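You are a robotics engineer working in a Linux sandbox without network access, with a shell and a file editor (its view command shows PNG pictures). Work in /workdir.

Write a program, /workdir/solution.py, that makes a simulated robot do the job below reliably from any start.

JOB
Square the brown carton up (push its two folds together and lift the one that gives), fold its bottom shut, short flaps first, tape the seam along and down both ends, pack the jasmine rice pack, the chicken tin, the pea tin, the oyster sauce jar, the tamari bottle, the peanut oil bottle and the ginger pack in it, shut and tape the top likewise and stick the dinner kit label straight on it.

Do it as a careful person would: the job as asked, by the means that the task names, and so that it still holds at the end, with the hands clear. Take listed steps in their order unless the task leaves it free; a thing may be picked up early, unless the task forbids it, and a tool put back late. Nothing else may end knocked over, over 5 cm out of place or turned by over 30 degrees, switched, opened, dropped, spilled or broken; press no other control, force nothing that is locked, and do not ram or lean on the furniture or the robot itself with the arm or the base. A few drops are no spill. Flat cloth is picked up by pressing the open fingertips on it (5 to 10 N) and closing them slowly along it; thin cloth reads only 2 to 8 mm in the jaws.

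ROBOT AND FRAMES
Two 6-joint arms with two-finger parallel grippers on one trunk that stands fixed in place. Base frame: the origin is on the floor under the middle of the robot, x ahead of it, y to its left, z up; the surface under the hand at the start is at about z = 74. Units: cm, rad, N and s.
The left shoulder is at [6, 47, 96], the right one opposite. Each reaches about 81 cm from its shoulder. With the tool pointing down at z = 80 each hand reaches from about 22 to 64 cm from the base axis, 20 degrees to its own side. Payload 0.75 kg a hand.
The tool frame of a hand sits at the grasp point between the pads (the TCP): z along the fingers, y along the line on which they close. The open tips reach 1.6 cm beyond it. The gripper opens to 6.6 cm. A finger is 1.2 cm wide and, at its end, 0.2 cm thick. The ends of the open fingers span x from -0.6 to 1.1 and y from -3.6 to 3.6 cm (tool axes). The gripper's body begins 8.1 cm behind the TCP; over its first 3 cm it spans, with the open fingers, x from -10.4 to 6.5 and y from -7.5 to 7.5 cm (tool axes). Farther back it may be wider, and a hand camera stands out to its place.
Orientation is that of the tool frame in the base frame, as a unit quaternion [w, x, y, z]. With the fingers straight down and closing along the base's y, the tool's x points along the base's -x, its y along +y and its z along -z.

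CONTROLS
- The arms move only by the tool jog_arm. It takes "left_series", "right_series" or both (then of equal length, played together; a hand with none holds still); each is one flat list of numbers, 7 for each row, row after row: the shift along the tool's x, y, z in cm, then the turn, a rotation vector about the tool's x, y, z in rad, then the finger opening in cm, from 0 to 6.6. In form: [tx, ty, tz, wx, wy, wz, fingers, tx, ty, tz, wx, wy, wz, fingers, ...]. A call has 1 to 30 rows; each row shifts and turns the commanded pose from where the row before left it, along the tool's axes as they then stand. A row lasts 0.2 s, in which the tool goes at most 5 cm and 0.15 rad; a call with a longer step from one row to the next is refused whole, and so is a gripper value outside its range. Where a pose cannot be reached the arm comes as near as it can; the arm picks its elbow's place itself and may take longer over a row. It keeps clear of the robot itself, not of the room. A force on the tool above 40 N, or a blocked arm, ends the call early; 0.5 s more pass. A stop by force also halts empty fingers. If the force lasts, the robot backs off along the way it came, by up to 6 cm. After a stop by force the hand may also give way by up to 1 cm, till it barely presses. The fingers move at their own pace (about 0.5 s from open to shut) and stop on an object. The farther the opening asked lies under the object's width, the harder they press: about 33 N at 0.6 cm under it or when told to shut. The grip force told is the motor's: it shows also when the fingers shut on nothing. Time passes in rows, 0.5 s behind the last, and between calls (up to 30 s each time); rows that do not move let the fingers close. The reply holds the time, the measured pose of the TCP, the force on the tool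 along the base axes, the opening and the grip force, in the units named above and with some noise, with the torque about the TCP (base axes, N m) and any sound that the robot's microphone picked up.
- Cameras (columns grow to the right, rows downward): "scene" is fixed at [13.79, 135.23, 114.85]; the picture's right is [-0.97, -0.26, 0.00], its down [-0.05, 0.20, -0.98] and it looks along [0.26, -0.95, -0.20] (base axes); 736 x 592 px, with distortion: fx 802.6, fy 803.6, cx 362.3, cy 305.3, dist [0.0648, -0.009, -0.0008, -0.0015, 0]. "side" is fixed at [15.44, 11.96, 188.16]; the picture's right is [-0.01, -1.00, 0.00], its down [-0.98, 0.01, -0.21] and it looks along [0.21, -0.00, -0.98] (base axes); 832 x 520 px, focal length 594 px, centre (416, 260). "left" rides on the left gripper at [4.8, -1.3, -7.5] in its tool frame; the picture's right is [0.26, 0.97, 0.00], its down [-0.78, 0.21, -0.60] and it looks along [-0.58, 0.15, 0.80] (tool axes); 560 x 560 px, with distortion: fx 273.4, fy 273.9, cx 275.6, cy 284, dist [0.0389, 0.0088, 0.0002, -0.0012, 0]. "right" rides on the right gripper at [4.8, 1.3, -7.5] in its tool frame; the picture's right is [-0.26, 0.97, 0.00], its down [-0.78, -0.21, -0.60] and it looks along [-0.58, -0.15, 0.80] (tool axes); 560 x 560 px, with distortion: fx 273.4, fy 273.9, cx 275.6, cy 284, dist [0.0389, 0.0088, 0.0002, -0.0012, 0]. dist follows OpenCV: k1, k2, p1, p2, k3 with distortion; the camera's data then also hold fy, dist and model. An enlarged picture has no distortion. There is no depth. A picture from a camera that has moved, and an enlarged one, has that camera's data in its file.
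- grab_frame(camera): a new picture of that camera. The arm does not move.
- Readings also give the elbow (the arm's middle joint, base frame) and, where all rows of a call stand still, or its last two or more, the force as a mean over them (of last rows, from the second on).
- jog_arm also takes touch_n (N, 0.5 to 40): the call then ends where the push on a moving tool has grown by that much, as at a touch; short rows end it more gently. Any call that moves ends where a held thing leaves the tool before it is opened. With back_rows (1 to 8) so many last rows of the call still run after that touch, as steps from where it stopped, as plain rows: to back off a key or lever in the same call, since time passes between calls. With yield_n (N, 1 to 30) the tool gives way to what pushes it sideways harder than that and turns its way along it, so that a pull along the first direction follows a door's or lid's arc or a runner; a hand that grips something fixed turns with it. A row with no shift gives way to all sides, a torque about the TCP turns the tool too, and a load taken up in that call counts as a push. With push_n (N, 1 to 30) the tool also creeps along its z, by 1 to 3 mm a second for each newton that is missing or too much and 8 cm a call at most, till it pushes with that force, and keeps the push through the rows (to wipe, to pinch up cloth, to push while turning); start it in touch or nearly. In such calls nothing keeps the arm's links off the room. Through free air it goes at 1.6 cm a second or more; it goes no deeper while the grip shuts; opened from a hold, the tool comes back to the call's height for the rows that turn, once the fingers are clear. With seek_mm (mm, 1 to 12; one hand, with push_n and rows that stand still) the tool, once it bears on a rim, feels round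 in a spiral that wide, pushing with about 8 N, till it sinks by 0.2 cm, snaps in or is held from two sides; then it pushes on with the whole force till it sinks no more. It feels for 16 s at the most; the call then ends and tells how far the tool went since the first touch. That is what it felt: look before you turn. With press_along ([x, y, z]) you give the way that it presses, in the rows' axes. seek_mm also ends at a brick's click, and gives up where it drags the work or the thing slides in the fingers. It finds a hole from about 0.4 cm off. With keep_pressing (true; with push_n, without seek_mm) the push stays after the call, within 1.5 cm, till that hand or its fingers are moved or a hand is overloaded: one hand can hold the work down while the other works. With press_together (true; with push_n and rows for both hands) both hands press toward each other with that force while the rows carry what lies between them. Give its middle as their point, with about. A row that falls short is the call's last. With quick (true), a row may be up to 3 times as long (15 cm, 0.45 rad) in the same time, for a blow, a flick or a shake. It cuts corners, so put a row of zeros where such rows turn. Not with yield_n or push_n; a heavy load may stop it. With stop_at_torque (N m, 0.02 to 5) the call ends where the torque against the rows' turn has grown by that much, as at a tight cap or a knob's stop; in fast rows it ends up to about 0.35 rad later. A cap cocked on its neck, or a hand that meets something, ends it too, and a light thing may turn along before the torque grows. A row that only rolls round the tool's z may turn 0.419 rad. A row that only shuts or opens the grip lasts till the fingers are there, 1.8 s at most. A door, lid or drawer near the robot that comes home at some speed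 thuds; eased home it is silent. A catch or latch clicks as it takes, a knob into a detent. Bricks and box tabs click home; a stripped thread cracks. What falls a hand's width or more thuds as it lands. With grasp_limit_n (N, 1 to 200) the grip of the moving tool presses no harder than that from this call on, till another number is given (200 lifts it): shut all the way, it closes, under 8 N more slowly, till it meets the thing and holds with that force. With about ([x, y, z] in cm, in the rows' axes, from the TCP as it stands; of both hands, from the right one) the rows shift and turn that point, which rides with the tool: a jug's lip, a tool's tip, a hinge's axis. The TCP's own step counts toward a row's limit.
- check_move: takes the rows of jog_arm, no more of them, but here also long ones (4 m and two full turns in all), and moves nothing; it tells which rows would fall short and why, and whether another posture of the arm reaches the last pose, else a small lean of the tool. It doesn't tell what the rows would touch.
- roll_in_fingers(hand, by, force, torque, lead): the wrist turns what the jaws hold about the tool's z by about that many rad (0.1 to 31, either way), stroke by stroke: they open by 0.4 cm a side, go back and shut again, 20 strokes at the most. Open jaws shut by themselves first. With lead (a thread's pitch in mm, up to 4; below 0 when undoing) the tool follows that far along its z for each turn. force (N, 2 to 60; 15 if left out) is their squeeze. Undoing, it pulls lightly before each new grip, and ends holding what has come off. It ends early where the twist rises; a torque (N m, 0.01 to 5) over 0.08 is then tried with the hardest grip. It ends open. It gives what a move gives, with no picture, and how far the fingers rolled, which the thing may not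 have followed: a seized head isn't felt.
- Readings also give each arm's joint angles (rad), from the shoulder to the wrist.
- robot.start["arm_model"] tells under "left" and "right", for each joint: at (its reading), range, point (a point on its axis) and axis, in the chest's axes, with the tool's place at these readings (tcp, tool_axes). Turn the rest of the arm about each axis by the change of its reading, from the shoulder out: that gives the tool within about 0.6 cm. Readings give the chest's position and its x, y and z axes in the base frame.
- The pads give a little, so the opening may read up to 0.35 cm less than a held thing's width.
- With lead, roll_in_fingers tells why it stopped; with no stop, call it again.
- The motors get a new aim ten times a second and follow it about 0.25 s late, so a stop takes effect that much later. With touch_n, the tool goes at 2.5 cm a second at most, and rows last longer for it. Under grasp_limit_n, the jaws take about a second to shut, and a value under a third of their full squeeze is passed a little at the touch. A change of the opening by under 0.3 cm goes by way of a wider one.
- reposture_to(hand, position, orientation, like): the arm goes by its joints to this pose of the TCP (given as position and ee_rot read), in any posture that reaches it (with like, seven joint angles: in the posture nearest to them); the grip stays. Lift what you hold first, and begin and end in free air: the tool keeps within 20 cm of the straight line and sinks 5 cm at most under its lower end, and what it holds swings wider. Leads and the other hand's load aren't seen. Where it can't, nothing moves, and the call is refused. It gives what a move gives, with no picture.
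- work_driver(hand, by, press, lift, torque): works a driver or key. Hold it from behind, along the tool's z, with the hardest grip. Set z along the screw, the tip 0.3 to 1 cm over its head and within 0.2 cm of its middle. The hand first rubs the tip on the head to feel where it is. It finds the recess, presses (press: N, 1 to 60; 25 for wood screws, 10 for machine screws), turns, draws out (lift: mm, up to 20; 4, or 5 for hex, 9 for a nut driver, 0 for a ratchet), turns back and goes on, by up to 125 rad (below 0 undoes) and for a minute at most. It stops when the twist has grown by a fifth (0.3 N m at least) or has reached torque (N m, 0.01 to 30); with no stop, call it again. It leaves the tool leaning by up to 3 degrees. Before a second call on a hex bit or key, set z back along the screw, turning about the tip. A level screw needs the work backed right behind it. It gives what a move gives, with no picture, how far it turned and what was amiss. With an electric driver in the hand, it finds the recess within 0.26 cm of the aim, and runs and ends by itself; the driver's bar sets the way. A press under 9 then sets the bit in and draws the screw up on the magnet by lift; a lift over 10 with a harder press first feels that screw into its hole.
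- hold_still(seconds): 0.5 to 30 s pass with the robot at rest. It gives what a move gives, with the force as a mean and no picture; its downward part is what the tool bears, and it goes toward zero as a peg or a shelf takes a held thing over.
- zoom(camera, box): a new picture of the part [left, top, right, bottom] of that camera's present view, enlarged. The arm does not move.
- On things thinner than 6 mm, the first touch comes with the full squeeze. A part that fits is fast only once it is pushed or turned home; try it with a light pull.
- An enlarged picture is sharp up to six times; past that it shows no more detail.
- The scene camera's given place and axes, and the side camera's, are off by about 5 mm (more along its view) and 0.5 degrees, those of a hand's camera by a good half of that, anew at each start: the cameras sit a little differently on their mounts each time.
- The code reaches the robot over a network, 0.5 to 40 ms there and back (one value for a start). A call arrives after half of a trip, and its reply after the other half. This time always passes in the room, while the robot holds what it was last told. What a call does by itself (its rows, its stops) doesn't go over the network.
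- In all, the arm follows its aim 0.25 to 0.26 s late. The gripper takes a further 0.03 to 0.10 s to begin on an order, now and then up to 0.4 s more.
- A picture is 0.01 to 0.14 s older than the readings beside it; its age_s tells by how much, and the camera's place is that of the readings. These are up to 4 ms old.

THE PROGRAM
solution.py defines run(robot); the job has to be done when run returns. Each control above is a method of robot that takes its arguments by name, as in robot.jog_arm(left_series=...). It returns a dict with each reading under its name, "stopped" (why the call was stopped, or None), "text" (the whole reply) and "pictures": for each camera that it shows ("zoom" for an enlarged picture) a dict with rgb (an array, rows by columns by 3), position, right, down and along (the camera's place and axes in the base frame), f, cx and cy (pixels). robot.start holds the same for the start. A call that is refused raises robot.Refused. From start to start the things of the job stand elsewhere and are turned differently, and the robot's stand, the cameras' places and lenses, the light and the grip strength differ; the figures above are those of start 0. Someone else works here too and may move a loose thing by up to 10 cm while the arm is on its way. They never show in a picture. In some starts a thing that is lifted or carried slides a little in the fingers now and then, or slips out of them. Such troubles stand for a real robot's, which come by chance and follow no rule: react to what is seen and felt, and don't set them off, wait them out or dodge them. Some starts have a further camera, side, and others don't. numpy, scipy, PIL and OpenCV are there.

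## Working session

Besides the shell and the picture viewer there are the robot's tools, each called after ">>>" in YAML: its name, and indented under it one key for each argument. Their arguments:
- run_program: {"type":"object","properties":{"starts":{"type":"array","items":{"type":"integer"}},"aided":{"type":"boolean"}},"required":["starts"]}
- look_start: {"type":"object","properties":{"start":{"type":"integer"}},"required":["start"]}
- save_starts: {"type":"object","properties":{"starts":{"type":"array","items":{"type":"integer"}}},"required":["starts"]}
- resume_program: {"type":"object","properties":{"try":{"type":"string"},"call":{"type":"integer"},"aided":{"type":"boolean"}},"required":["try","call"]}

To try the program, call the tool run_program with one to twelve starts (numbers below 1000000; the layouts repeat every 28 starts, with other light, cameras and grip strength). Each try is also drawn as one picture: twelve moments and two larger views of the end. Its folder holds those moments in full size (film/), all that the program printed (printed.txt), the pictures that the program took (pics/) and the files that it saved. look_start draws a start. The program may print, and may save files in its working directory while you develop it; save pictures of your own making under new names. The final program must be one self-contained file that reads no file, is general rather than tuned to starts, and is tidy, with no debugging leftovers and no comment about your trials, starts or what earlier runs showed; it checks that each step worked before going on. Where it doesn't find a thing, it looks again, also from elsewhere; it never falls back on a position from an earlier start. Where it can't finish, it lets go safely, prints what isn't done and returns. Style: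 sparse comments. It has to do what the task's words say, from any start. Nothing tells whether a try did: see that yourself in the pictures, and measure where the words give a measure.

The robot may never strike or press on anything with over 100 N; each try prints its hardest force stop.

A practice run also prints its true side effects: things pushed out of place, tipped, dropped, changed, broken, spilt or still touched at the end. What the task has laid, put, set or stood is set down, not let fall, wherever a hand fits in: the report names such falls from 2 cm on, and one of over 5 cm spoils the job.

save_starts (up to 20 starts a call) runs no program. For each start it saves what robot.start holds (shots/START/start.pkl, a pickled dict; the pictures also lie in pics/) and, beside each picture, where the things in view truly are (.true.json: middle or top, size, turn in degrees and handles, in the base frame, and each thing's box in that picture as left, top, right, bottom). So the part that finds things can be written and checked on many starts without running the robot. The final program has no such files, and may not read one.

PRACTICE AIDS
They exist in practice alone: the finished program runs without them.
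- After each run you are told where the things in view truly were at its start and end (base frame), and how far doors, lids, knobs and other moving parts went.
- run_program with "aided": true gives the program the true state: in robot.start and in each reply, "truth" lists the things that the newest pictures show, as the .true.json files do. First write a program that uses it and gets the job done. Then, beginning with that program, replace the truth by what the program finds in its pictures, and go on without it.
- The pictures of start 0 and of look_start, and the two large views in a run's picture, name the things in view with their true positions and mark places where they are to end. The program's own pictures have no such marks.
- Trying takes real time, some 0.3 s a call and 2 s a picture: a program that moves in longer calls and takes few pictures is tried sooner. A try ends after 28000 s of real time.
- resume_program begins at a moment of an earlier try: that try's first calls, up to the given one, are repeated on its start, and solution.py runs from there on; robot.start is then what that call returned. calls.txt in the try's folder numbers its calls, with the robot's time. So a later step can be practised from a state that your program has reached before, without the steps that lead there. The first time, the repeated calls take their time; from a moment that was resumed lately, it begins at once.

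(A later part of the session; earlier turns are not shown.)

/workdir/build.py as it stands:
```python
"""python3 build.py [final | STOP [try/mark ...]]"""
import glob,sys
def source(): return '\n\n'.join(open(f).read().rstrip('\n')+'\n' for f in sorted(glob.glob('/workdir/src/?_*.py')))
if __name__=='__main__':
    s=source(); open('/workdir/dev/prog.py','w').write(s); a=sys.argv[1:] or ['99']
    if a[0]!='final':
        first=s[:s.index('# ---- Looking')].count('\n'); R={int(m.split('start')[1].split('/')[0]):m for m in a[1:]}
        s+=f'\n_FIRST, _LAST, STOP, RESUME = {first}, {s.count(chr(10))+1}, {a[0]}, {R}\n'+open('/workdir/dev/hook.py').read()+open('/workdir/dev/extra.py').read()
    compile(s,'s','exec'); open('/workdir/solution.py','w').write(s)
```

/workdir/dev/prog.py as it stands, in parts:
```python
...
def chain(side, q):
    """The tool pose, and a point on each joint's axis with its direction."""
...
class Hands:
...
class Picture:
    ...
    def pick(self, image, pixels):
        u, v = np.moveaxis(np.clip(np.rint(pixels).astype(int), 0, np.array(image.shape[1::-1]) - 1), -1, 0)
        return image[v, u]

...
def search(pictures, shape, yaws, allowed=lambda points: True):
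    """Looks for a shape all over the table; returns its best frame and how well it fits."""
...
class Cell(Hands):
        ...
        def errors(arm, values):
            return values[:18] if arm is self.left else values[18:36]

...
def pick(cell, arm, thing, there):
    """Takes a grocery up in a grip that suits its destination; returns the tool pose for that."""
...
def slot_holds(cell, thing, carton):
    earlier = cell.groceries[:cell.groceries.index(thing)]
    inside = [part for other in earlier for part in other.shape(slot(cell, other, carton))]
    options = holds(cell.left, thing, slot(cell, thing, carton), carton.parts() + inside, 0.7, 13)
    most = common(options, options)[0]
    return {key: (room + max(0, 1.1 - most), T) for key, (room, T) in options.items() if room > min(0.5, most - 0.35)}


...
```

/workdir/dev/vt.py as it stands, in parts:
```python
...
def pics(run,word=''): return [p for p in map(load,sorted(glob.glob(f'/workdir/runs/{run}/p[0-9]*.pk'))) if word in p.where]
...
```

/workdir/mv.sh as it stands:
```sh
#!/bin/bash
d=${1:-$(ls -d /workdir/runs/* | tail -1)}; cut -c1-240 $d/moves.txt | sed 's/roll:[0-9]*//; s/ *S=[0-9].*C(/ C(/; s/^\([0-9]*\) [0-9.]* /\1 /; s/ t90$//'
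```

```bash
cd /workdir; ./mv.sh runs/072_start7 | grep -E "^(29[5-9]|30[0-2]) " | cut -c1-150;  ./mv.sh runs/072_start8 | grep -E "^(26[7-9]|27[0-1]|51[0-5]) " | cut -c1-150; grep -E "open_up|measure" runs/072_start20/moves.txt | awk '/open_up/{f=1} f' | grep -v look: | head -24 | sed -E 's/^([0-9]*) [0-9.]* open_up:[0-9]*/\1/; s/ g0.0[0-9]*//g; s/squeeze:[0-9]*//' | cut -c1-190
```

```text
295 tape:1649  | r (33.5,-2.9,113.7) e(-0.0,-0.3,0.3) F[7, 4, 11] g2.15 R(-9.1,-0.3,1.4)T(-9.1,-0.2,1.3)t89 P8-1.6 C(43.7,0.9,87.6) y157
296 tape:1650  | r (30.1,-1.3,113.9) e(0.0,-0.1,0.5) F[5, 7, 1] g2.15 R(-10.7,0.1,1.6)T(-10.6,-0.0,1.4)t90 P2-1.5 C(43.7,0.9,87.6) y157
297 tape:1651 swing:1616 | r (28.5,-0.6,113.8) e(-0.2,0.0,0.8) F[4, 7, -3] g2.15 R(-13.6,0.4,1.5)T(-13.7,0.1,1.4)t91 C(43.7,0.9,87.6) y157
298 tape:1653 swing:1616 | r (12.6,6.1,100.4) e(-0.1,0.0,0.7) F[0, 1, -1] g2.15 R(-13.2,0.1,-0.2)T(-12.7,-0.1,-0.7)t92 C(43.7,1.0,87.6) y157
299 tape:1654  | r (13.7,5.6,100.2) e(0.3,-0.2,0.7) F[-6, 4, 0] g2.31 R(-11.7,-0.2,0.5)T(-12.8,-4.0,-1.6)t96 P6-1.5 C(43.7,1.0,87.6) y157
300 tape:1654  | r (13.6,5.6,98.0) e(0.2,-0.3,0.8) F[-7, 3, 2] g2.24 R(-11.7,-0.3,-1.6)T(-12.7,-3.9,-3.7)t96 P6-1.7 C(43.7,1.0,87.6) y157
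301 tape:1654  | r (13.7,5.5,95.7) e(0.3,-0.3,0.7) F[-7, 1, 1] g2.24 R(-11.6,-0.4,-3.9)T(-12.8,-4.0,-6.1)t95 P6-2.2 C(43.7,1.0,87.6) y157
302 tape:1656 swing:1616 | r (23.0,1.9,117.7) e(0.0,0.1,0.5) F[0, 1, -10] g2.2 R(-18.0,0.6,5.5)T(-18.7,0.4,5.3)t91 C(43.7,1.0,87.6) y157
267 tape:1649  | r (34.1,-3.5,112.6) e(0.2,-0.1,0.3) F[7, 4, 11] g2.17 R(-8.8,-0.1,1.4)T(-9.2,-0.4,1.4)t90 P8-3.4 C(43.9,1.4,87.6) y160
268 tape:1650  | r (30.9,-2.1,112.8) e(0.3,0.1,0.4) F[6, 7, -1] g2.17 R(-10.6,0.3,1.5)T(-10.9,0.2,1.3)t90 P2-1.7 C(43.9,1.4,87.6) y160
269 tape:1651 swing:1616 | r (29.2,-1.5,112.4) e(0.0,0.2,0.3) F[7, 10, -4] g2.17 R(-13.5,0.5,1.1)T(-13.6,0.3,0.9)t91 C(43.9,1.4,87.6) y160
270 tape:1653 swing:1616 | r (13.4,4.2,100.9) e(0.1,0.3,0.9) F[0, 3, 1] g2.17 R(-13.0,0.5,0.1)T(-12.8,0.4,-0.2)t92 C(43.9,1.5,87.6) y160
271 tape:1654  | r (14.9,3.7,100.8) e(0.9,0.0,1.0) F[0, 4, 3] g2.17 R(-10.8,0.0,1.7)T(-10.5,-0.4,1.4)t93 P6-7.4 C(43.9,1.5,87.6) y160
510 tape:1650  | r (28.6,4.9,105.5) e(0.3,0.0,0.2) F[4, 5, -3] g2.19 R(-10.8,0.1,1.3)T(-11.9,-0.1,1.0)t90 P2-3.1 C(42.7,7.2,79.7) y-23
511 tape:1651 swing:1616 | r (26.9,5.6,106.3) e(-0.1,0.1,1.3) F[2, 3, -1] g2.19 R(-13.5,0.8,2.0)T(-14.5,0.6,1.8)t92 C(42.7,7.2,79.7) y-23
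512 tape:1653 swing:1616 | r (11.5,12.3,93.9) e(0.0,0.4,0.5) F[0, 8, -6] g2.19 R(-13.1,0.5,-0.3)T(-13.3,0.1,-1.4)t94 C(42.7,7.2,79.7) y-23
513 tape:1654  | r (12.5,11.7,93.9) e(0.0,0.2,0.1) F[-6, 12, -11] g2.27 R(-11.8,0.3,0.1)T(-12.5,-0.2,-1.7)t95 P6-0.3 C(42.7,7.2,79.7) y-23
514 tape:1654  | r (13.7,11.1,94.0) e(-0.1,0.2,0.3) F[-6, 14, -9] g2.28 R(-11.3,0.2,-1.3)T(-12.6,-0.1,-3.6)t95 P6-2.2 C(42.7,7.2,79.7) y-23
515 tape:1654  | r (15.4,10.5,93.6) e(0.0,0.2,0.3) F[-6, 12, -10] g2.33 R(-10.5,0.3,-3.1)T(-12.5,-0.0,-5.9)t94 P6-2.2 C(42.7,7.2,79.7) y-23
146 | l (46.3,31.3,79.3) e(0.0,0.1,-0.1) F[-9, 0, 3]  S=2 C(46.4,18.0,74.2) y-89 t0
147 | r (46.7,-11.7,79.7) e(0.4,-0.1,0.1) F[-8, -5, 2]  S=2 C(46.4,18.0,74.2) y-89 t0
148 | l (46.3,31.5,75.3) e(0.0,0.3,-0.2) F[-11, 2, 9] P2-1.6 | r (46.5,-11.5,75.6) e(0.3,0.2,0.0) F[-1, -2, 3] P2-1.7  S=2 C(46.4,18.0,74.2) y-89 t0
149 | r (46.7,-9.3,76.0) e(0.2,-0.1,0.0) F[-8, -7, 2]  S=2 C(46.4,19.2,74.2) y-89 t0
150  | l (46.2,30.8,75.6) e(-0.1,-0.7,0.3) F[-8, 1, 3] P8-5.7 | r (46.5,-8.0,76.5) e(0.0,1.2,0.5) F[-5, -5, 1] P8-4.0  S=2 C(46.4,19.0,74.3) y-89 t1
151  | l (45.6,28.8,76.4) e(-0.6,-2.7,1.2) F[-8, 1, 3] P20-18.2 | r (46.1,-5.5,79.3) e(-0.4,3.6,1.5) F[3, 2, -3] P20-19.8  S=2 C(46.2,17.1,74.2) y-88 t0
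152  | l (45.6,28.7,76.4) e(-0.7,-2.8,1.2) F[-6, 1, 3] P20-18.4 | r (45.9,-5.0,81.1) e(-0.6,3.7,1.1) F[0, 1, -6] P20-20.5  S=2 C(46.2,17.1,74.2) y-88 t0
153  | l (46.3,30.4,75.8) e(0.0,-1.1,0.5) F[-2, 1, 3] P8-7.9 | r (46.1,-5.0,84.6) e(-0.3,1.3,-0.2) F[0, 0, -4] P8-6.3  S=2 C(46.2,17.1,74.2) y-88 t0
154  | l (46.4,30.6,75.6) e(0.2,-0.9,0.3) F[-2, 0, 3] P6-6.3 | r (46.2,-2.5,87.9) e(-0.3,1.0,0.1) F[-11, -9, 0] P6-5.4  S=2 C(46.2,17.1,74.2) y-88 t0
155  | l (46.2,27.1,75.6) e(-0.1,-0.6,0.3) F[-8, 2, 6] P4-4.0 | r (46.1,3.1,90.9) e(-0.3,0.4,-0.6) F[-11, -13, -2] P4-2.1  S=2 C(46.2,15.3,74.2) y-88 t0
156 | r (46.4,-16.3,96.9) e(0.1,-0.0,-0.6) F[9, 6, 0]  S=2 C(46.3,15.2,74.2) y-88 t0
157 | l (45.9,32.0,75.2) e(-0.4,-0.0,-0.4) F[6, -2, -5]  S=2 C(46.3,15.2,74.2) y-88 t0
158 | l (46.2,32.1,87.2) e(-0.1,0.1,-0.4) F[-1, 1, -5]  S=2 C(46.3,15.2,74.2) y-88 t0
159 | l (33.8,42.1,107.6) e(-0.0,0.1,-0.0) F[6, -1, 4] g6.58  S=2 C(46.3,15.2,74.2) y-88 t0
  measure 162 sup 0.66/144 at(46.6,7.3) y92 S17 [0, 0, 0, 0] err(0.0,-0.3,-0.0)0 |  S=2
  RETRY 162 the carton did not open [('open_up', 1333)]
165 | l (46.3,28.5,79.5) e(0.2,0.3,0.0) F[-8, 1, 2]  S=2 C(46.3,15.2,74.2) y-88 t0
166 | r (47.7,-14.3,83.5) e(0.2,-0.1,0.1) F[-7, -6, 1]  S=2 C(46.3,15.2,74.2) y-88 t0
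167 | l (46.4,28.6,75.2) e(0.4,0.4,-0.3) F[-4, 2, 5] P2-1.6 | r (47.1,-14.4,78.6) e(-0.3,-0.2,-0.7) F[-2, -2, 3] P2-4.5  S=2 C(46.3,15.2,74.2) y-88 t0
168 | r (47.2,-11.8,78.7) e(0.2,-0.1,0.1) F[-9, -6, 1]  S=2 C(46.3,15.2,74.2) y-88 t0
169  | l (46.4,27.8,75.5) e(-0.0,-0.9,0.3) F[-5, 1, 3] P8-7.0 | r (46.5,-8.0,83.6) e(-0.4,1.3,-0.4) F[1, -1, -5] P8-6.7  S=2 C(46.3,15.2,74.2) y-88 t0
170  | l (46.4,27.9,75.4) e(-0.0,-0.7,0.2) F[-5, 1, 3] P6-5.6 | r (46.7,-5.5,87.4) e(-0.1,1.0,0.3) F[-10, -8, 0] P6-4.2  S=2 C(46.3,15.2,74.2) y-88 t0
171  | l (46.4,24.2,75.5) e(-0.1,-0.6,0.3) F[-8, 2, 5] P4-4.4 | r (46.4,0.3,90.5) e(-0.2,0.4,-0.4) F[-12, -12, -2] P4-3.1  S=2 C(46.3,12.3,74.2) y-88 t0
172 | r (47.6,-19.2,96.9) e(0.0,-0.0,-0.7) F[9, 5, -1]  S=2 C(46.3,12.2,74.2) y-88 t0
```

```bash
cd /workdir; for d in runs/072_start* ; do grep -E "open_up" $d/moves.txt | sed -n '3,7p' | sed -E 's/^.*\| r \([^,]*,[^,]*,([^)]*)\) (e\([^)]*\)).* (S=[0-9]*).*/\1\2\3/' | tr '\n' ' '; echo " ${d##*/}"; done;  grep -E "open_up" runs/072_start20/moves.txt | awk '$1>180' | sed -n '3,7p' | sed -E 's/^.*\| r \([^,]*,[^,]*,([^)]*)\) (e\([^)]*\)).* (S=[0-9]*).*/\1\2\3/' | tr '\n' ' '; grep calibrate runs/072*/log.txt | cut -c1-170
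```

```text
75.6e(-0.2,-0.4,-0.0)S=2 75.8e(0.1,-0.1,-0.1)S=2 76.1e(0.4,0.1,0.2)S=2 78.1e(0.4,0.2,0.3)S=11 80.6e(0.7,0.2,0.6)S=20  072_start16
75.6e(0.3,0.2,0.0)S=2 76.0e(0.2,-0.1,0.0)S=2 76.5e(0.0,1.2,0.5)S=2 79.3e(-0.4,3.6,1.5)S=2 81.1e(-0.6,3.7,1.1)S=2  072_start20
75.3e(-0.1,-0.2,-0.3)S=2 75.6e(-0.1,-0.0,0.0)S=2 76.0e(0.1,0.4,0.4)S=2 77.9e(0.9,0.5,0.4)S=11 80.7e(1.4,0.7,1.1)S=22  072_start26
75.3e(-0.0,-0.2,-0.2)S=2 75.6e(0.1,-0.0,-0.1)S=2 75.7e(0.4,0.1,0.0)S=2 78.1e(1.7,0.2,0.5)S=11 81.0e(2.1,0.5,1.2)S=22  072_start3
75.6e(-0.0,-0.4,-0.0)S=2 75.8e(0.1,-0.2,-0.1)S=2 76.0e(0.5,0.1,0.1)S=2 77.6e(1.1,-0.0,-0.2)S=9 80.6e(1.7,0.1,0.6)S=20  072_start6
75.5e(-0.6,-0.3,-0.1)S=2 76.1e(0.2,-0.3,0.2)S=2 76.2e(0.4,-0.1,0.3)S=3 77.9e(0.3,-0.2,0.2)S=10 80.6e(0.8,-0.2,0.6)S=20  072_start7
75.5e(-0.3,-0.4,-0.1)S=2 75.7e(-0.0,-0.2,-0.2)S=2 76.0e(0.3,0.3,0.1)S=2 77.9e(0.8,0.4,0.2)S=10 80.6e(1.1,0.5,0.7)S=20  072_start8
75.4e(-0.2,-0.4,-0.2)S=2 75.5e(0.2,-0.1,-0.2)S=2 75.7e(0.5,-0.2,-0.0)S=2 78.1e(0.8,-0.1,0.5)S=10 80.6e(0.9,0.1,0.8)S=20  072_start9
181 284.3 open_up:1316 | l (45.8,25.4,79.3) e(0.0,0.1,-0.2) F[-8, 2, 3] g0.01  S=2 C(46.3,12.2,74.2) y-88 t0 79.7e(0.1,-0.1,0.1)S=2 75.4e(0.1,-0.1,-0.2)S=2 75.8e(0.3,-0.1,0.1)S=2 76.0e(0.5,0.1,0.2)S=2 runs/072_start16/log.txt:  calibrate sup 0.79 (-1.4,0.1,0.1,2.8,0.3,-3.0) (0.4,-0.2,-0.1,-1.0,1.3,3.8) at(30.4,-21.0) y96 S2 [0, 0, 0, 0] err(-0.5,-0.0,-0.0)-1
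runs/072_start20/log.txt:  calibrate sup 0.97 (-0.6,0.2,0.0,0.6,0.1,-0.2) (-0.3,0.3,-0.5,0.2,1.5,1.1) at(39.4,-0.1) y90 S2 [0, 0, 0, 0] err(-0.3,-0.1,-0.0)-0
runs/072_start26/log.txt:  calibrate sup 0.95 (0.2,0.1,-0.1,0.5,0.3,-2.8) (1.4,0.5,-0.3,-2.1,-1.9,1.8) at(44.9,0.4) y91 S2 [0, 0, 0, 0] err(0.1,0.4,-0.0)1
runs/072_start3/log.txt:  calibrate sup 0.95 (0.8,0.1,-0.9,-0.5,2.3,-3.8) (0.1,-0.3,0.6,1.9,-1.5,3.1) at(45.9,-10.7) y95 S2 [0, 0, 0, 0] err(-0.1,0.4,-0.0)0
runs/072_start6/log.txt:  calibrate sup 0.95 (0.6,0.2,-0.3,0.0,1.3,2.4) (0.6,-0.4,0.1,0.6,-2.2,1.6) at(47.0,-8.9) y84 S2 [0, 0, 0, 0] err(0.1,0.5,-0.0)1
runs/072_start7/log.txt:  calibrate sup 0.84 (-0.6,0.0,-0.1,1.4,0.3,-0.5) (-0.8,-0.7,0.4,2.5,1.5,-2.9) at(32.1,-21.6) y98 S2 [0, 0, 0, 0] err(-0.4,0.1,-0.0)-0
runs/072_start8/log.txt:  calibrate sup 0.97 (0.4,-0.3,0.2,-1.9,1.2,0.0) (1.0,-0.1,0.4,-2.7,1.3,1.7) at(45.2,-5.7) y92 S2 [0, 0, 0, 0] err(-0.8,-0.1,-0.0)-0
runs/072_start9/log.txt:  calibrate sup 0.86 (-0.1,0.1,0.6,1.5,0.2,0.1) (-0.5,-0.5,0.1,2.9,-0.8,-0.7) at(39.9,-13.7) y108 S2 [0, 0, 0, 0] err(-0.1,0.3,-0.0)0
```

```bash
cd /workdir; cat > dev/gy.py <<'EOF'
import re,sys,glob,numpy as np
for d in sorted(glob.glob(f'/workdir/runs/{sys.argv[1]}_*')):
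    o=[]
    for l in open(d+'/moves.txt'):
        m=re.search(r'^(\d+) .*g([\d.]+) R\(([^)]*)\)T\(([^)]*)\)t\d+( P\S+)?',l)
        if m:
            R,T=(np.array(eval(m[k])) for k in (3,4))
            if abs(T[0])<15 and T[2]<0 or 3<T[2] and 8<T[0]<10 and 'gauge' not in l: o.append(f"{m[1]}:g{m[2]} d({T[0]-R[0]:.1f},{T[2]-R[2]:.1f}){(m[5] or '')[1:]}")
    o and print(d[-7:],'; '.join(o))
EOF
python3 dev/gy.py 072; cd dev; python3 -c "
from vt import *
for s in (7,8,16,20):
    print(s,[(p.arm.hands.right.squeeze) for p in pics(f'072_start{s}','gauge')])
"
```

```text
start16 262:g2.21 d(0.1,-0.6); 265:g2.21 d(0.3,-0.1); 269:g2.21 d(-0.1,-0.1); 270:g2.57 d(2.2,-3.9)P5-1.3; 271:g2.61 d(2.7,-4.5)P5-2.3; 272:g2.61 d(2.9,-4.6)P5-2.4; 273:g2.35 d(1.2,-2.3); 283:g2.49 d(-3.7,0.2)P8-5.0; 284:g2.38 d(-2.0,-0.6)P2-1.7; 286:g2.33 d(-0.1,-1.7); 287:g2.64 d(-1.3,-4.6)P6+0.5; 288:g2.68 d(-1.3,-5.0)P6-1.2; 289:g2.68 d(-1.5,-5.0)P6-1.5; 538:g2.2 d(0.1,-1.1); 541:g2.2 d(-0.1,0.0); 545:g2.2 d(-0.4,0.1); 546:g2.62 d(2.3,-4.2)P5-1.2; 547:g2.68 d(2.9,-4.8)P5-2.4; 548:g2.69 d(2.9,-4.9)P5-1.8; 549:g2.42 d(1.6,-2.8); 550:g2.4 d(1.2,-2.6)
start20 269:g2.19 d(0.1,-0.2); 272:g2.19 d(0.3,-0.1); 276:g2.19 d(-0.1,0.0); 277:g2.32 d(1.1,-1.6)P5-0.9; 278:g2.35 d(1.4,-2.0)P5-1.9; 279:g2.35 d(1.4,-1.9)P5-2.0; 280:g2.24 d(0.5,-1.0); 281:g2.2 d(0.4,-0.8)
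_start7 274:g2.15 d(0.6,-1.5); 277:g2.15 d(0.2,0.1); 281:g2.15 d(0.2,0.2); 282:g2.29 d(1.3,-1.4)P5+0.5; 283:g2.32 d(1.8,-2.0)P5-0.7; 284:g2.32 d(1.7,-2.0)P5-1.0; 285:g2.31 d(1.4,-1.4); 298:g2.15 d(0.5,-0.5); 299:g2.31 d(-1.1,-2.1)P6-1.5; 300:g2.24 d(-1.0,-2.1)P6-1.7; 301:g2.24 d(-1.2,-2.2)P6-2.2; 519:g2.18 d(0.5,-1.2); 522:g2.18 d(0.0,-0.2); 526:g2.18 d(-0.2,0.3); 527:g2.27 d(1.1,-1.3)P6-0.2; 528:g2.37 d(1.4,-1.9)P6-0.1; 529:g2.37 d(1.4,-1.9)P6+0.3; 530:g2.31 d(1.0,-1.5)
_start8 246:g2.18 d(0.1,-0.3); 249:g2.18 d(0.2,-0.1); 253:g2.18 d(-0.2,0.0); 254:g2.3 d(1.1,-1.3)P6+0.0; 255:g2.33 d(1.4,-1.8)P6-0.7; 256:g2.33 d(1.4,-1.8)P6-0.1; 257:g2.24 d(0.6,-1.0); 270:g2.17 d(0.2,-0.3); 487:g2.16 d(0.2,-1.2); 490:g2.16 d(-0.3,-0.1); 494:g2.17 d(-0.4,0.2); 495:g2.37 d(0.8,-1.6)P6+1.7; 496:g2.42 d(1.3,-2.3)P6+0.2; 497:g2.42 d(1.2,-2.3)P6+1.0; 498:g2.33 d(0.8,-1.6); 512:g2.19 d(-0.2,-1.1); 513:g2.27 d(-0.7,-1.8)P6-0.3; 514:g2.28 d(-1.3,-2.3)P6-2.2; 515:g2.33 d(-2.0,-2.8)P6-2.2
7 [31.1, 31.0, 30.9, 31.1]
8 [32.6, 32.9, 33.5, 33.2]
16 [21.1, 21.1, 21.4, 21.3]
20 [33.8, 33.2]
```

```bash
cd /workdir/dev; cat > /tmp/t.py <<'EOF'
import sys; sys.path.insert(0,'/workdir/dev')
from vt import *
p=[p for p in pics('072_start7') if p.n<371][-1]; c=p.arm.hands; print(p.n,c.left.q,c.left.errors[:6])
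def play(s,tr):
    for a,t in tr.items():
        for k,q in enumerate(t): print(k+1,q,chain(a.side,q)[0][:3,3])
    raise SystemExit
Hands.play=play
th=c.groceries[int(sys.argv[1])]
pick(c,c.left,th,slot_holds(c,th,c.carton))
EOF
grep '^# m1[0-3]' ../runs/072_start7/log.txt; python3 /tmp/t.py 1
```

```text
# m10 call 339 t 570 real 1328 turn the carton over
# m11 call 348 t 603 real 1401 spread the top flaps
# m12 call 367 t 632 real 1467 pack the jasmine rice pack
# m13 call 392 t 672 real 1559 pack the chicken tin
370 [-1.36  0.36  1.3   0.44  1.34 -1.63] [-0.59  0.04 -0.14  1.41  0.3  -0.51]
1 [-1.3   0.34  1.35  0.53  1.27 -1.62] [ 28.44   1.95 101.56]
2 [-1.24  0.33  1.4   0.61  1.19 -1.6 ] [ 32.11   3.21 101.81]
3 [-1.19  0.31  1.45  0.7   1.12 -1.58] [ 35.51   4.66 102.12]
4 [-1.13  0.29  1.5   0.78  1.05 -1.56] [ 38.63   6.24 102.45]
5 [-1.07  0.27  1.55  0.87  0.97 -1.54] [ 41.43   7.92 102.77]
6 [-1.02  0.26  1.6   0.95  0.9  -1.53] [ 43.93   9.68 103.04]
7 [-0.96  0.24  1.64  1.04  0.82 -1.51] [ 46.11  11.47 103.23]
8 [-0.91  0.22  1.69  1.12  0.75 -1.49] [ 47.98  13.28 103.3 ]
9 [-0.85  0.2   1.74  1.21  0.67 -1.47] [ 49.54  15.1  103.24]
10 [-0.79  0.19  1.79  1.29  0.6  -1.46] [ 50.79  16.92 103.01]
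11 [-0.74  0.17  1.84  1.38  0.52 -1.44] [ 51.74  18.73 102.61]
12 [-0.68  0.15  1.89  1.46  0.45 -1.42] [ 52.39  20.53 102.01]
13 [-0.62  0.13  1.94  1.55  0.37 -1.4 ] [ 52.75  22.32 101.22]
14 [-0.57  0.12  1.99  1.63  0.3  -1.38] [ 52.8   24.12 100.24]
15 [-0.57  0.12  1.99  1.63  0.18 -1.38] [51.9  21.94 99.82]
16 [-0.57  0.12  1.99  1.63  0.06 -1.38] [50.77 19.85 99.54]
17 [-0.57  0.12  1.99  1.63 -0.06 -1.38] [49.42 17.87 99.41]
18 [-0.57  0.12  1.99  1.63 -0.18 -1.38] [47.87 16.05 99.43]
19 [-0.57  0.12  1.99  1.63 -0.3  -1.38] [46.14 14.39 99.6 ]
20 [-0.5   0.1   2.05  1.73 -0.37 -1.36] [45.5  17.2  97.79]
21 [-0.44  0.08  2.11  1.83 -0.44 -1.34] [44.46 20.04 95.93]
22 [-0.37  0.06  2.17  1.93 -0.51 -1.32] [43.02 22.9  94.07]
23 [-0.3   0.04  2.22  2.04 -0.58 -1.3 ] [41.19 25.74 92.25]
24 [-0.24  0.02  2.28  2.14 -0.65 -1.28] [38.98 28.54 90.54]
25 [-0.17 -0.01  2.34  2.24 -0.72 -1.26] [36.4  31.25 88.97]
26 [-0.1  -0.03  2.4   2.34 -0.79 -1.24] [33.48 33.83 87.6 ]
```

```bash
cd /workdir; wc -l src/*.py; cat src/c_motion.py
```

```text
  174 src/a_kin.py
  215 src/b_shapes.py
  244 src/c_motion.py
  241 src/d_vision.py
  182 src/e_cell.py
  129 src/f_groceries.py
  334 src/g_carton.py
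  188 src/h_tape.py
   64 src/i_run.py
 1771 total
# ---- Motion ----

# How far each joint yields to the arm's weight, to its friction and to a load.
DROOP = vec(0, 2.7, 2, 5, 4, 0) / 1000
DRAG = vec(4, 16, 10, 5, 6, 5) / 1000
GIVE = vec(5, 8, 6, 40, 40, 55) / 1000
RAISE = vec(0, -1, 0, 0, 0, 0)


class Arm:
    def __init__(self, hands, side):
        self.hands, self.side, self.sign = hands, side, 1 if side == 'left' else -1
        self.errors, self.grip = np.zeros(18), OPEN
        self.carry()
        self.read(hands.robot.start)
        self.resync()
        self.home = self.solve(tip((34, 42 * self.sign, 106), lean(15, X), -X))

    def read(self, reply):
        s = -self.sign
        self.reading = np.delete(reply[self.side + '_joint angles'], 2) * (s, 1, 1, s, 1, s)
        self.gap, self.squeeze = reply[self.side + '_finger_gap'], reply[self.side + '_grip_force']

    def carry(self, thing=None, weight=0.0):
        self.held, self.weight, self.point = thing, weight, 1.6 * Z
        self.width, self.source = (self.gap, self.goal) if thing else (0, None)
        self.hold = inv(self.goal) @ thing.frame if thing else np.eye(4)
        self.load = [part.moved(inv(self.goal)) for part in thing.parts()] if thing else []

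    def offset(self, q, errors=None):
        """How far the joints truly are from their readings."""
        errors = self.errors if errors is None else errors
        return np.radians(errors[:6] + errors[6:12] * weight_torques(self.side, q))

    def moment(self, T, force):
        centre = self.load[0].frame[:3, 3] if self.load else Z
        return np.cross(T[:3, :3] @ self.point, force) + np.cross(T[:3, :3] @ centre, self.weight * Z)

    def support(self, q):
        """What the command needs on top of a posture to bear the arm and its load, and to push with its point."""
        wrench = np.r_[self.weight * Z + self.force, self.moment(chain(self.side, q)[0], self.force)]
        return GIVE * (jacobian(self.side, q).T @ wrench) / 100 - DROOP * weight_torques(self.side, q)

    def resync(self):
        self.force, self.push = np.zeros((2, 3))
        self.sent = chain(self.side, self.reading + self.support(self.reading))[0]
        self.q = self.reading + self.offset(self.reading)
        self.drag, self.trim = np.zeros((2, 6))

    @property
    def goal(self):
        return chain(self.side, self.q)[0]

    @property
    def at(self):
        return chain(self.side, self.reading + self.offset(self.reading))[0]

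    @property
    def lag(self):
        return self.at[:3, 3] - self.goal[:3, 3]

    def parts(self, q):
        T = chain(self.side, q)[0]
        return arm_parts(self.side, q, max(self.gap, self.grip)) + [part.moved(T) for part in self.load]

    def solve(self, T, like=np.zeros(6)):
        options = [q for q in postures(self.side, T) if ease(q - self.offset(q)) > 0]
        require(options, f'the {self.side} hand cannot reach {T[:3, 3].round()}')
        return min(options, key=lambda q: np.abs(q - like).sum())

    def within_reach(self, T):
        outward = unit((apply(T, -HAND * Z) - SHOULDER[self.side]) * (1, 1, 0))
        return pose(-1.2 * max(0, stretch(self.side, T) - 59) * outward) @ T

    def room(self, way, q):
        """How near the joints come to their ends along a list of poses, begun in a posture."""
        least = ease(q - self.offset(q))
        for A, B in zip(way, way[1:]):
            count = int(max(np.array(apart(A, B)) / (4, 0.2))) + 1
            for t in np.arange(1, count + 1) / count:
                before, q = q, min(postures(self.side, blend(A, B, t)), key=lambda p: np.abs(p - q).sum(), default=None)
                if q is None or np.abs(q - before).max() > 0.8:
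                    return -1
                least = min(least, ease(q - self.offset(q)))
        return least

    def entry(self, way):
        """The room along a list of poses and the posture to begin it in."""
        rated = [(self.room(way, q), q) for q in postures(self.side, way[0])]
        return max(rated, key=lambda r: min(r[0], 0.3) - np.abs(r[1] - self.q).sum() / 100, default=(-1, None))

    def row(self, q, remaining):
        self.force = self.force + (self.push - self.force) / (remaining if self.push.any() else min(2, remaining))
        self.drag = np.clip(self.drag + (q - self.q) / 0.008, -1, 1)
        self.trim = self.trim * np.exp(-norm(q - self.q) / 0.5)
        self.q = q
        step = inv(self.sent) @ chain(self.side, q - self.offset(q) + self.support(q) + DRAG * self.drag + self.trim)[0]
        slide, spin = step[:3, 3], rotvec(step[:3, :3])
        slide, spin = slide / max(1, norm(slide) / 4.99), spin / max(1, norm(spin) / 0.149)
        self.sent = self.sent @ pose(slide, rot(spin))
        return [float(v) for v in (*slide, *spin, self.grip)]

    def move(self, *way, speed=18.0, push=0 * Z):
        self.hands.move({self: way}, speed, lambda s: push)

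    def slide(self, *offset, **options):
        self.move(shift(*offset) @ self.goal, **options)

    def back(self, distance, **options):
        self.move(self.goal @ shift(0, 0, -distance), **options)

    def fingers(self, gap):
        self.grip = min(gap, OPEN)
        self.hands.play({self: [self.q]})

    def clasp(self, width, name):
        self.fingers(0)
        require(max(0.1, width - 0.7) < self.gap < width + 0.6, f'the fingers missed the {name}')

    def correct(self):
        """Takes the present lag out of the moves that follow."""
        self.trim = np.clip(self.trim + 0.9 * (self.q - self.reading - self.offset(self.reading)), -0.04, 0.04)

    def track(self, corners):
        """The rows of a way by the joints; while the wrist passes through straight, no other joint moves."""
        rows = []
        for a, b in zip(corners, corners[1:]):
            if a[4] * b[4] < 0 and (a != b).sum() > 1:
                straight = a + (b - a) * a[4] / (a[4] - b[4])
                rows += self.track([a, *[straight + np.clip(q, -0.3, 0.3) * np.eye(6)[4] for q in (a, b)], b])
                continue
            way = [chain(self.side, q)[0] for q in np.linspace(a, b, 9)]
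            count = max(np.abs(b - a).max() / 0.2, 8 * (np.array([apart(*pair) for pair in zip(way, way[1:])]) / (4.2, 0.13)).max())
            rows += list(np.linspace(a, b, int(count) + 2)[1:])
        return rows

    def detours(self, end):
        middle = (self.q + end) / 2
        yield []
        for height in (0.12, 0.25, 0.45):
            yield [middle + height * RAISE]
            yield [self.q + height * RAISE, end + height * RAISE]
        for height in (0, 0.2, 0.4):
            yield [self.q + height * RAISE, self.home, end + height * RAISE]
        rng = np.random.default_rng(0)
        for _ in range(150):
            yield [q + RAISE * rng.uniform(0, 0.3) + rng.normal(0, spread, 6) * (0.5, 0.3, 0.5, 1, 1, 1)
                   for q, spread in ((self.q, 0.15), (middle, 0.6), (end, 0.15))]

    def travel(self, end):
        """Goes to a posture round what is in the way; the berth narrows only toward the two ends."""
        obstacles = self.hands.obstacles(self)
        first, last = (clearances(self.parts(q), obstacles) for q in (self.q, end))
        widest = np.where(np.minimum(first, last) < -1, np.minimum(first, last), 3)
        best, chosen = -1.5, None
        for vias in self.detours(end):
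            if any(ease(q) < min(0.1, ease(self.q), ease(end)) for q in vias):
                continue
            track = self.track([self.q, *vias, end])
            spare = 0
            for k, q in enumerate(track):
                berth = np.minimum(widest, np.minimum(first + 0.7 * k, last + 0.7 * (len(track) - k - 2)))
                spare = min(spare, (clearances(self.parts(q), obstacles) - berth).min())
                if spare <= best:
                    break
            else:
                best, chosen = spare, track
                if best > -0.1:
                    break
        require(chosen, f'the {self.side} hand finds no free way')
        self.push = 0 * Z
        self.hands.play({self: chosen})

    def reach(self, *way):
        """Travels to the first of some poses, in a posture from which the rest can be followed."""
        room, q = self.entry(way)
        require(room > 0, f'the {self.side} hand cannot work at {way[-1][:3, 3].round()}')
        self.travel(q)

    def park(self):
        self.grip = self.grip if self.held else OPEN
        if np.abs(self.q - self.home).max() > 0.01:
            self.travel(self.home)


class Hands:
    def __init__(self, robot):
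        self.robot, self.heard = robot, ''
        self.left, self.right = self.arms = [Arm(self, side) for side in SIDES]

    def other(self, arm):
        return self.arms[arm is self.left]

    def obstacles(self, arm):
        return FURNITURE + self.other(arm).parts(self.other(arm).q)

    def note(self, reply):
        self.heard += str(reply.get('heard', ''))
        for arm in self.arms:
            arm.read(reply)
        return reply['stopped'] or next((key for key in reply if 'out of reach' in key), None)

    def wait(self, seconds):
        self.note(self.robot.hold_still(seconds=seconds))

    def play(self, tracks):
        """Sends joint tracks of equal length."""
        count = len(next(iter(tracks.values())))
        for first in range(0, count, 30):
            rows = range(first, min(first + 30, count))
            series = {arm.side + '_series': [v for k in rows for v in arm.row(track[k], count - k)] for arm, track in tracks.items()}
            stop = self.note(self.robot.jog_arm(**series))
            for arm in tracks:
                if stop:
                    arm.resync()
                elif np.abs(arm.q - arm.reading).max() > 1.5:
                    arm.q = arm.solve(arm.goal, arm.reading)
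                if arm.held and arm.gap < arm.width / 3:
                    arm.held.frame = pose((arm.goal - arm.source)[:3, 3] * (0.7, 0.7, 0)) @ arm.source @ arm.hold
                    arm.held.lost, stop = True, 'something slipped out of the fingers'
                    arm.carry()
                elif arm.held:
                    arm.held.frame = arm.goal @ arm.hold
            require(not stop, stop)

    def move(self, ways, speed=18.0, push=None):
        """Moves one hand or both straight through their lists of poses, leg for leg, while a push builds up or fades."""
        for arm in ways:
            arm.push = push(arm.sign) if push else 0 * Z
        legs = max(len(way) for way in ways.values())
        ways = {arm: [arm.goal, *way] + [way[-1]] * (legs - len(way)) for arm, way in ways.items()}
        pace = vec(0.2 * speed, min(0.12, 0.02 * speed))
        clock = np.cumsum([0] + [1e-3 + max((apart(*way[k:k + 2]) / pace).max() for way in ways.values()) for k in range(legs)])
        rows = int(max(clock[-1], *[norm(arm.push - arm.force) / 4 for arm in ways])) + 1
        moments = np.interp(np.linspace(0, clock[-1], rows + 1)[1:], clock, np.arange(legs + 1)) - 1e-9
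        tracks = {arm: [arm.q] for arm in ways}
        for (arm, way), s in itertools.product(ways.items(), moments):
            tracks[arm].append(arm.solve(blend(way[int(s)], way[int(s) + 1], s % 1), tracks[arm][-1]))
            require(np.abs(tracks[arm][-1] - tracks[arm][-2]).max() < 2, f'the {arm.side} wrist is at its end')
        self.play({arm: track[1:] for arm, track in tracks.items()})

    def both(self, way, speed=18.0, push=None):
        """Moves each hand through the poses that a function gives for its side, 1 or -1."""
        self.move({arm: way(arm.sign) for arm in self.arms}, speed, push)
```

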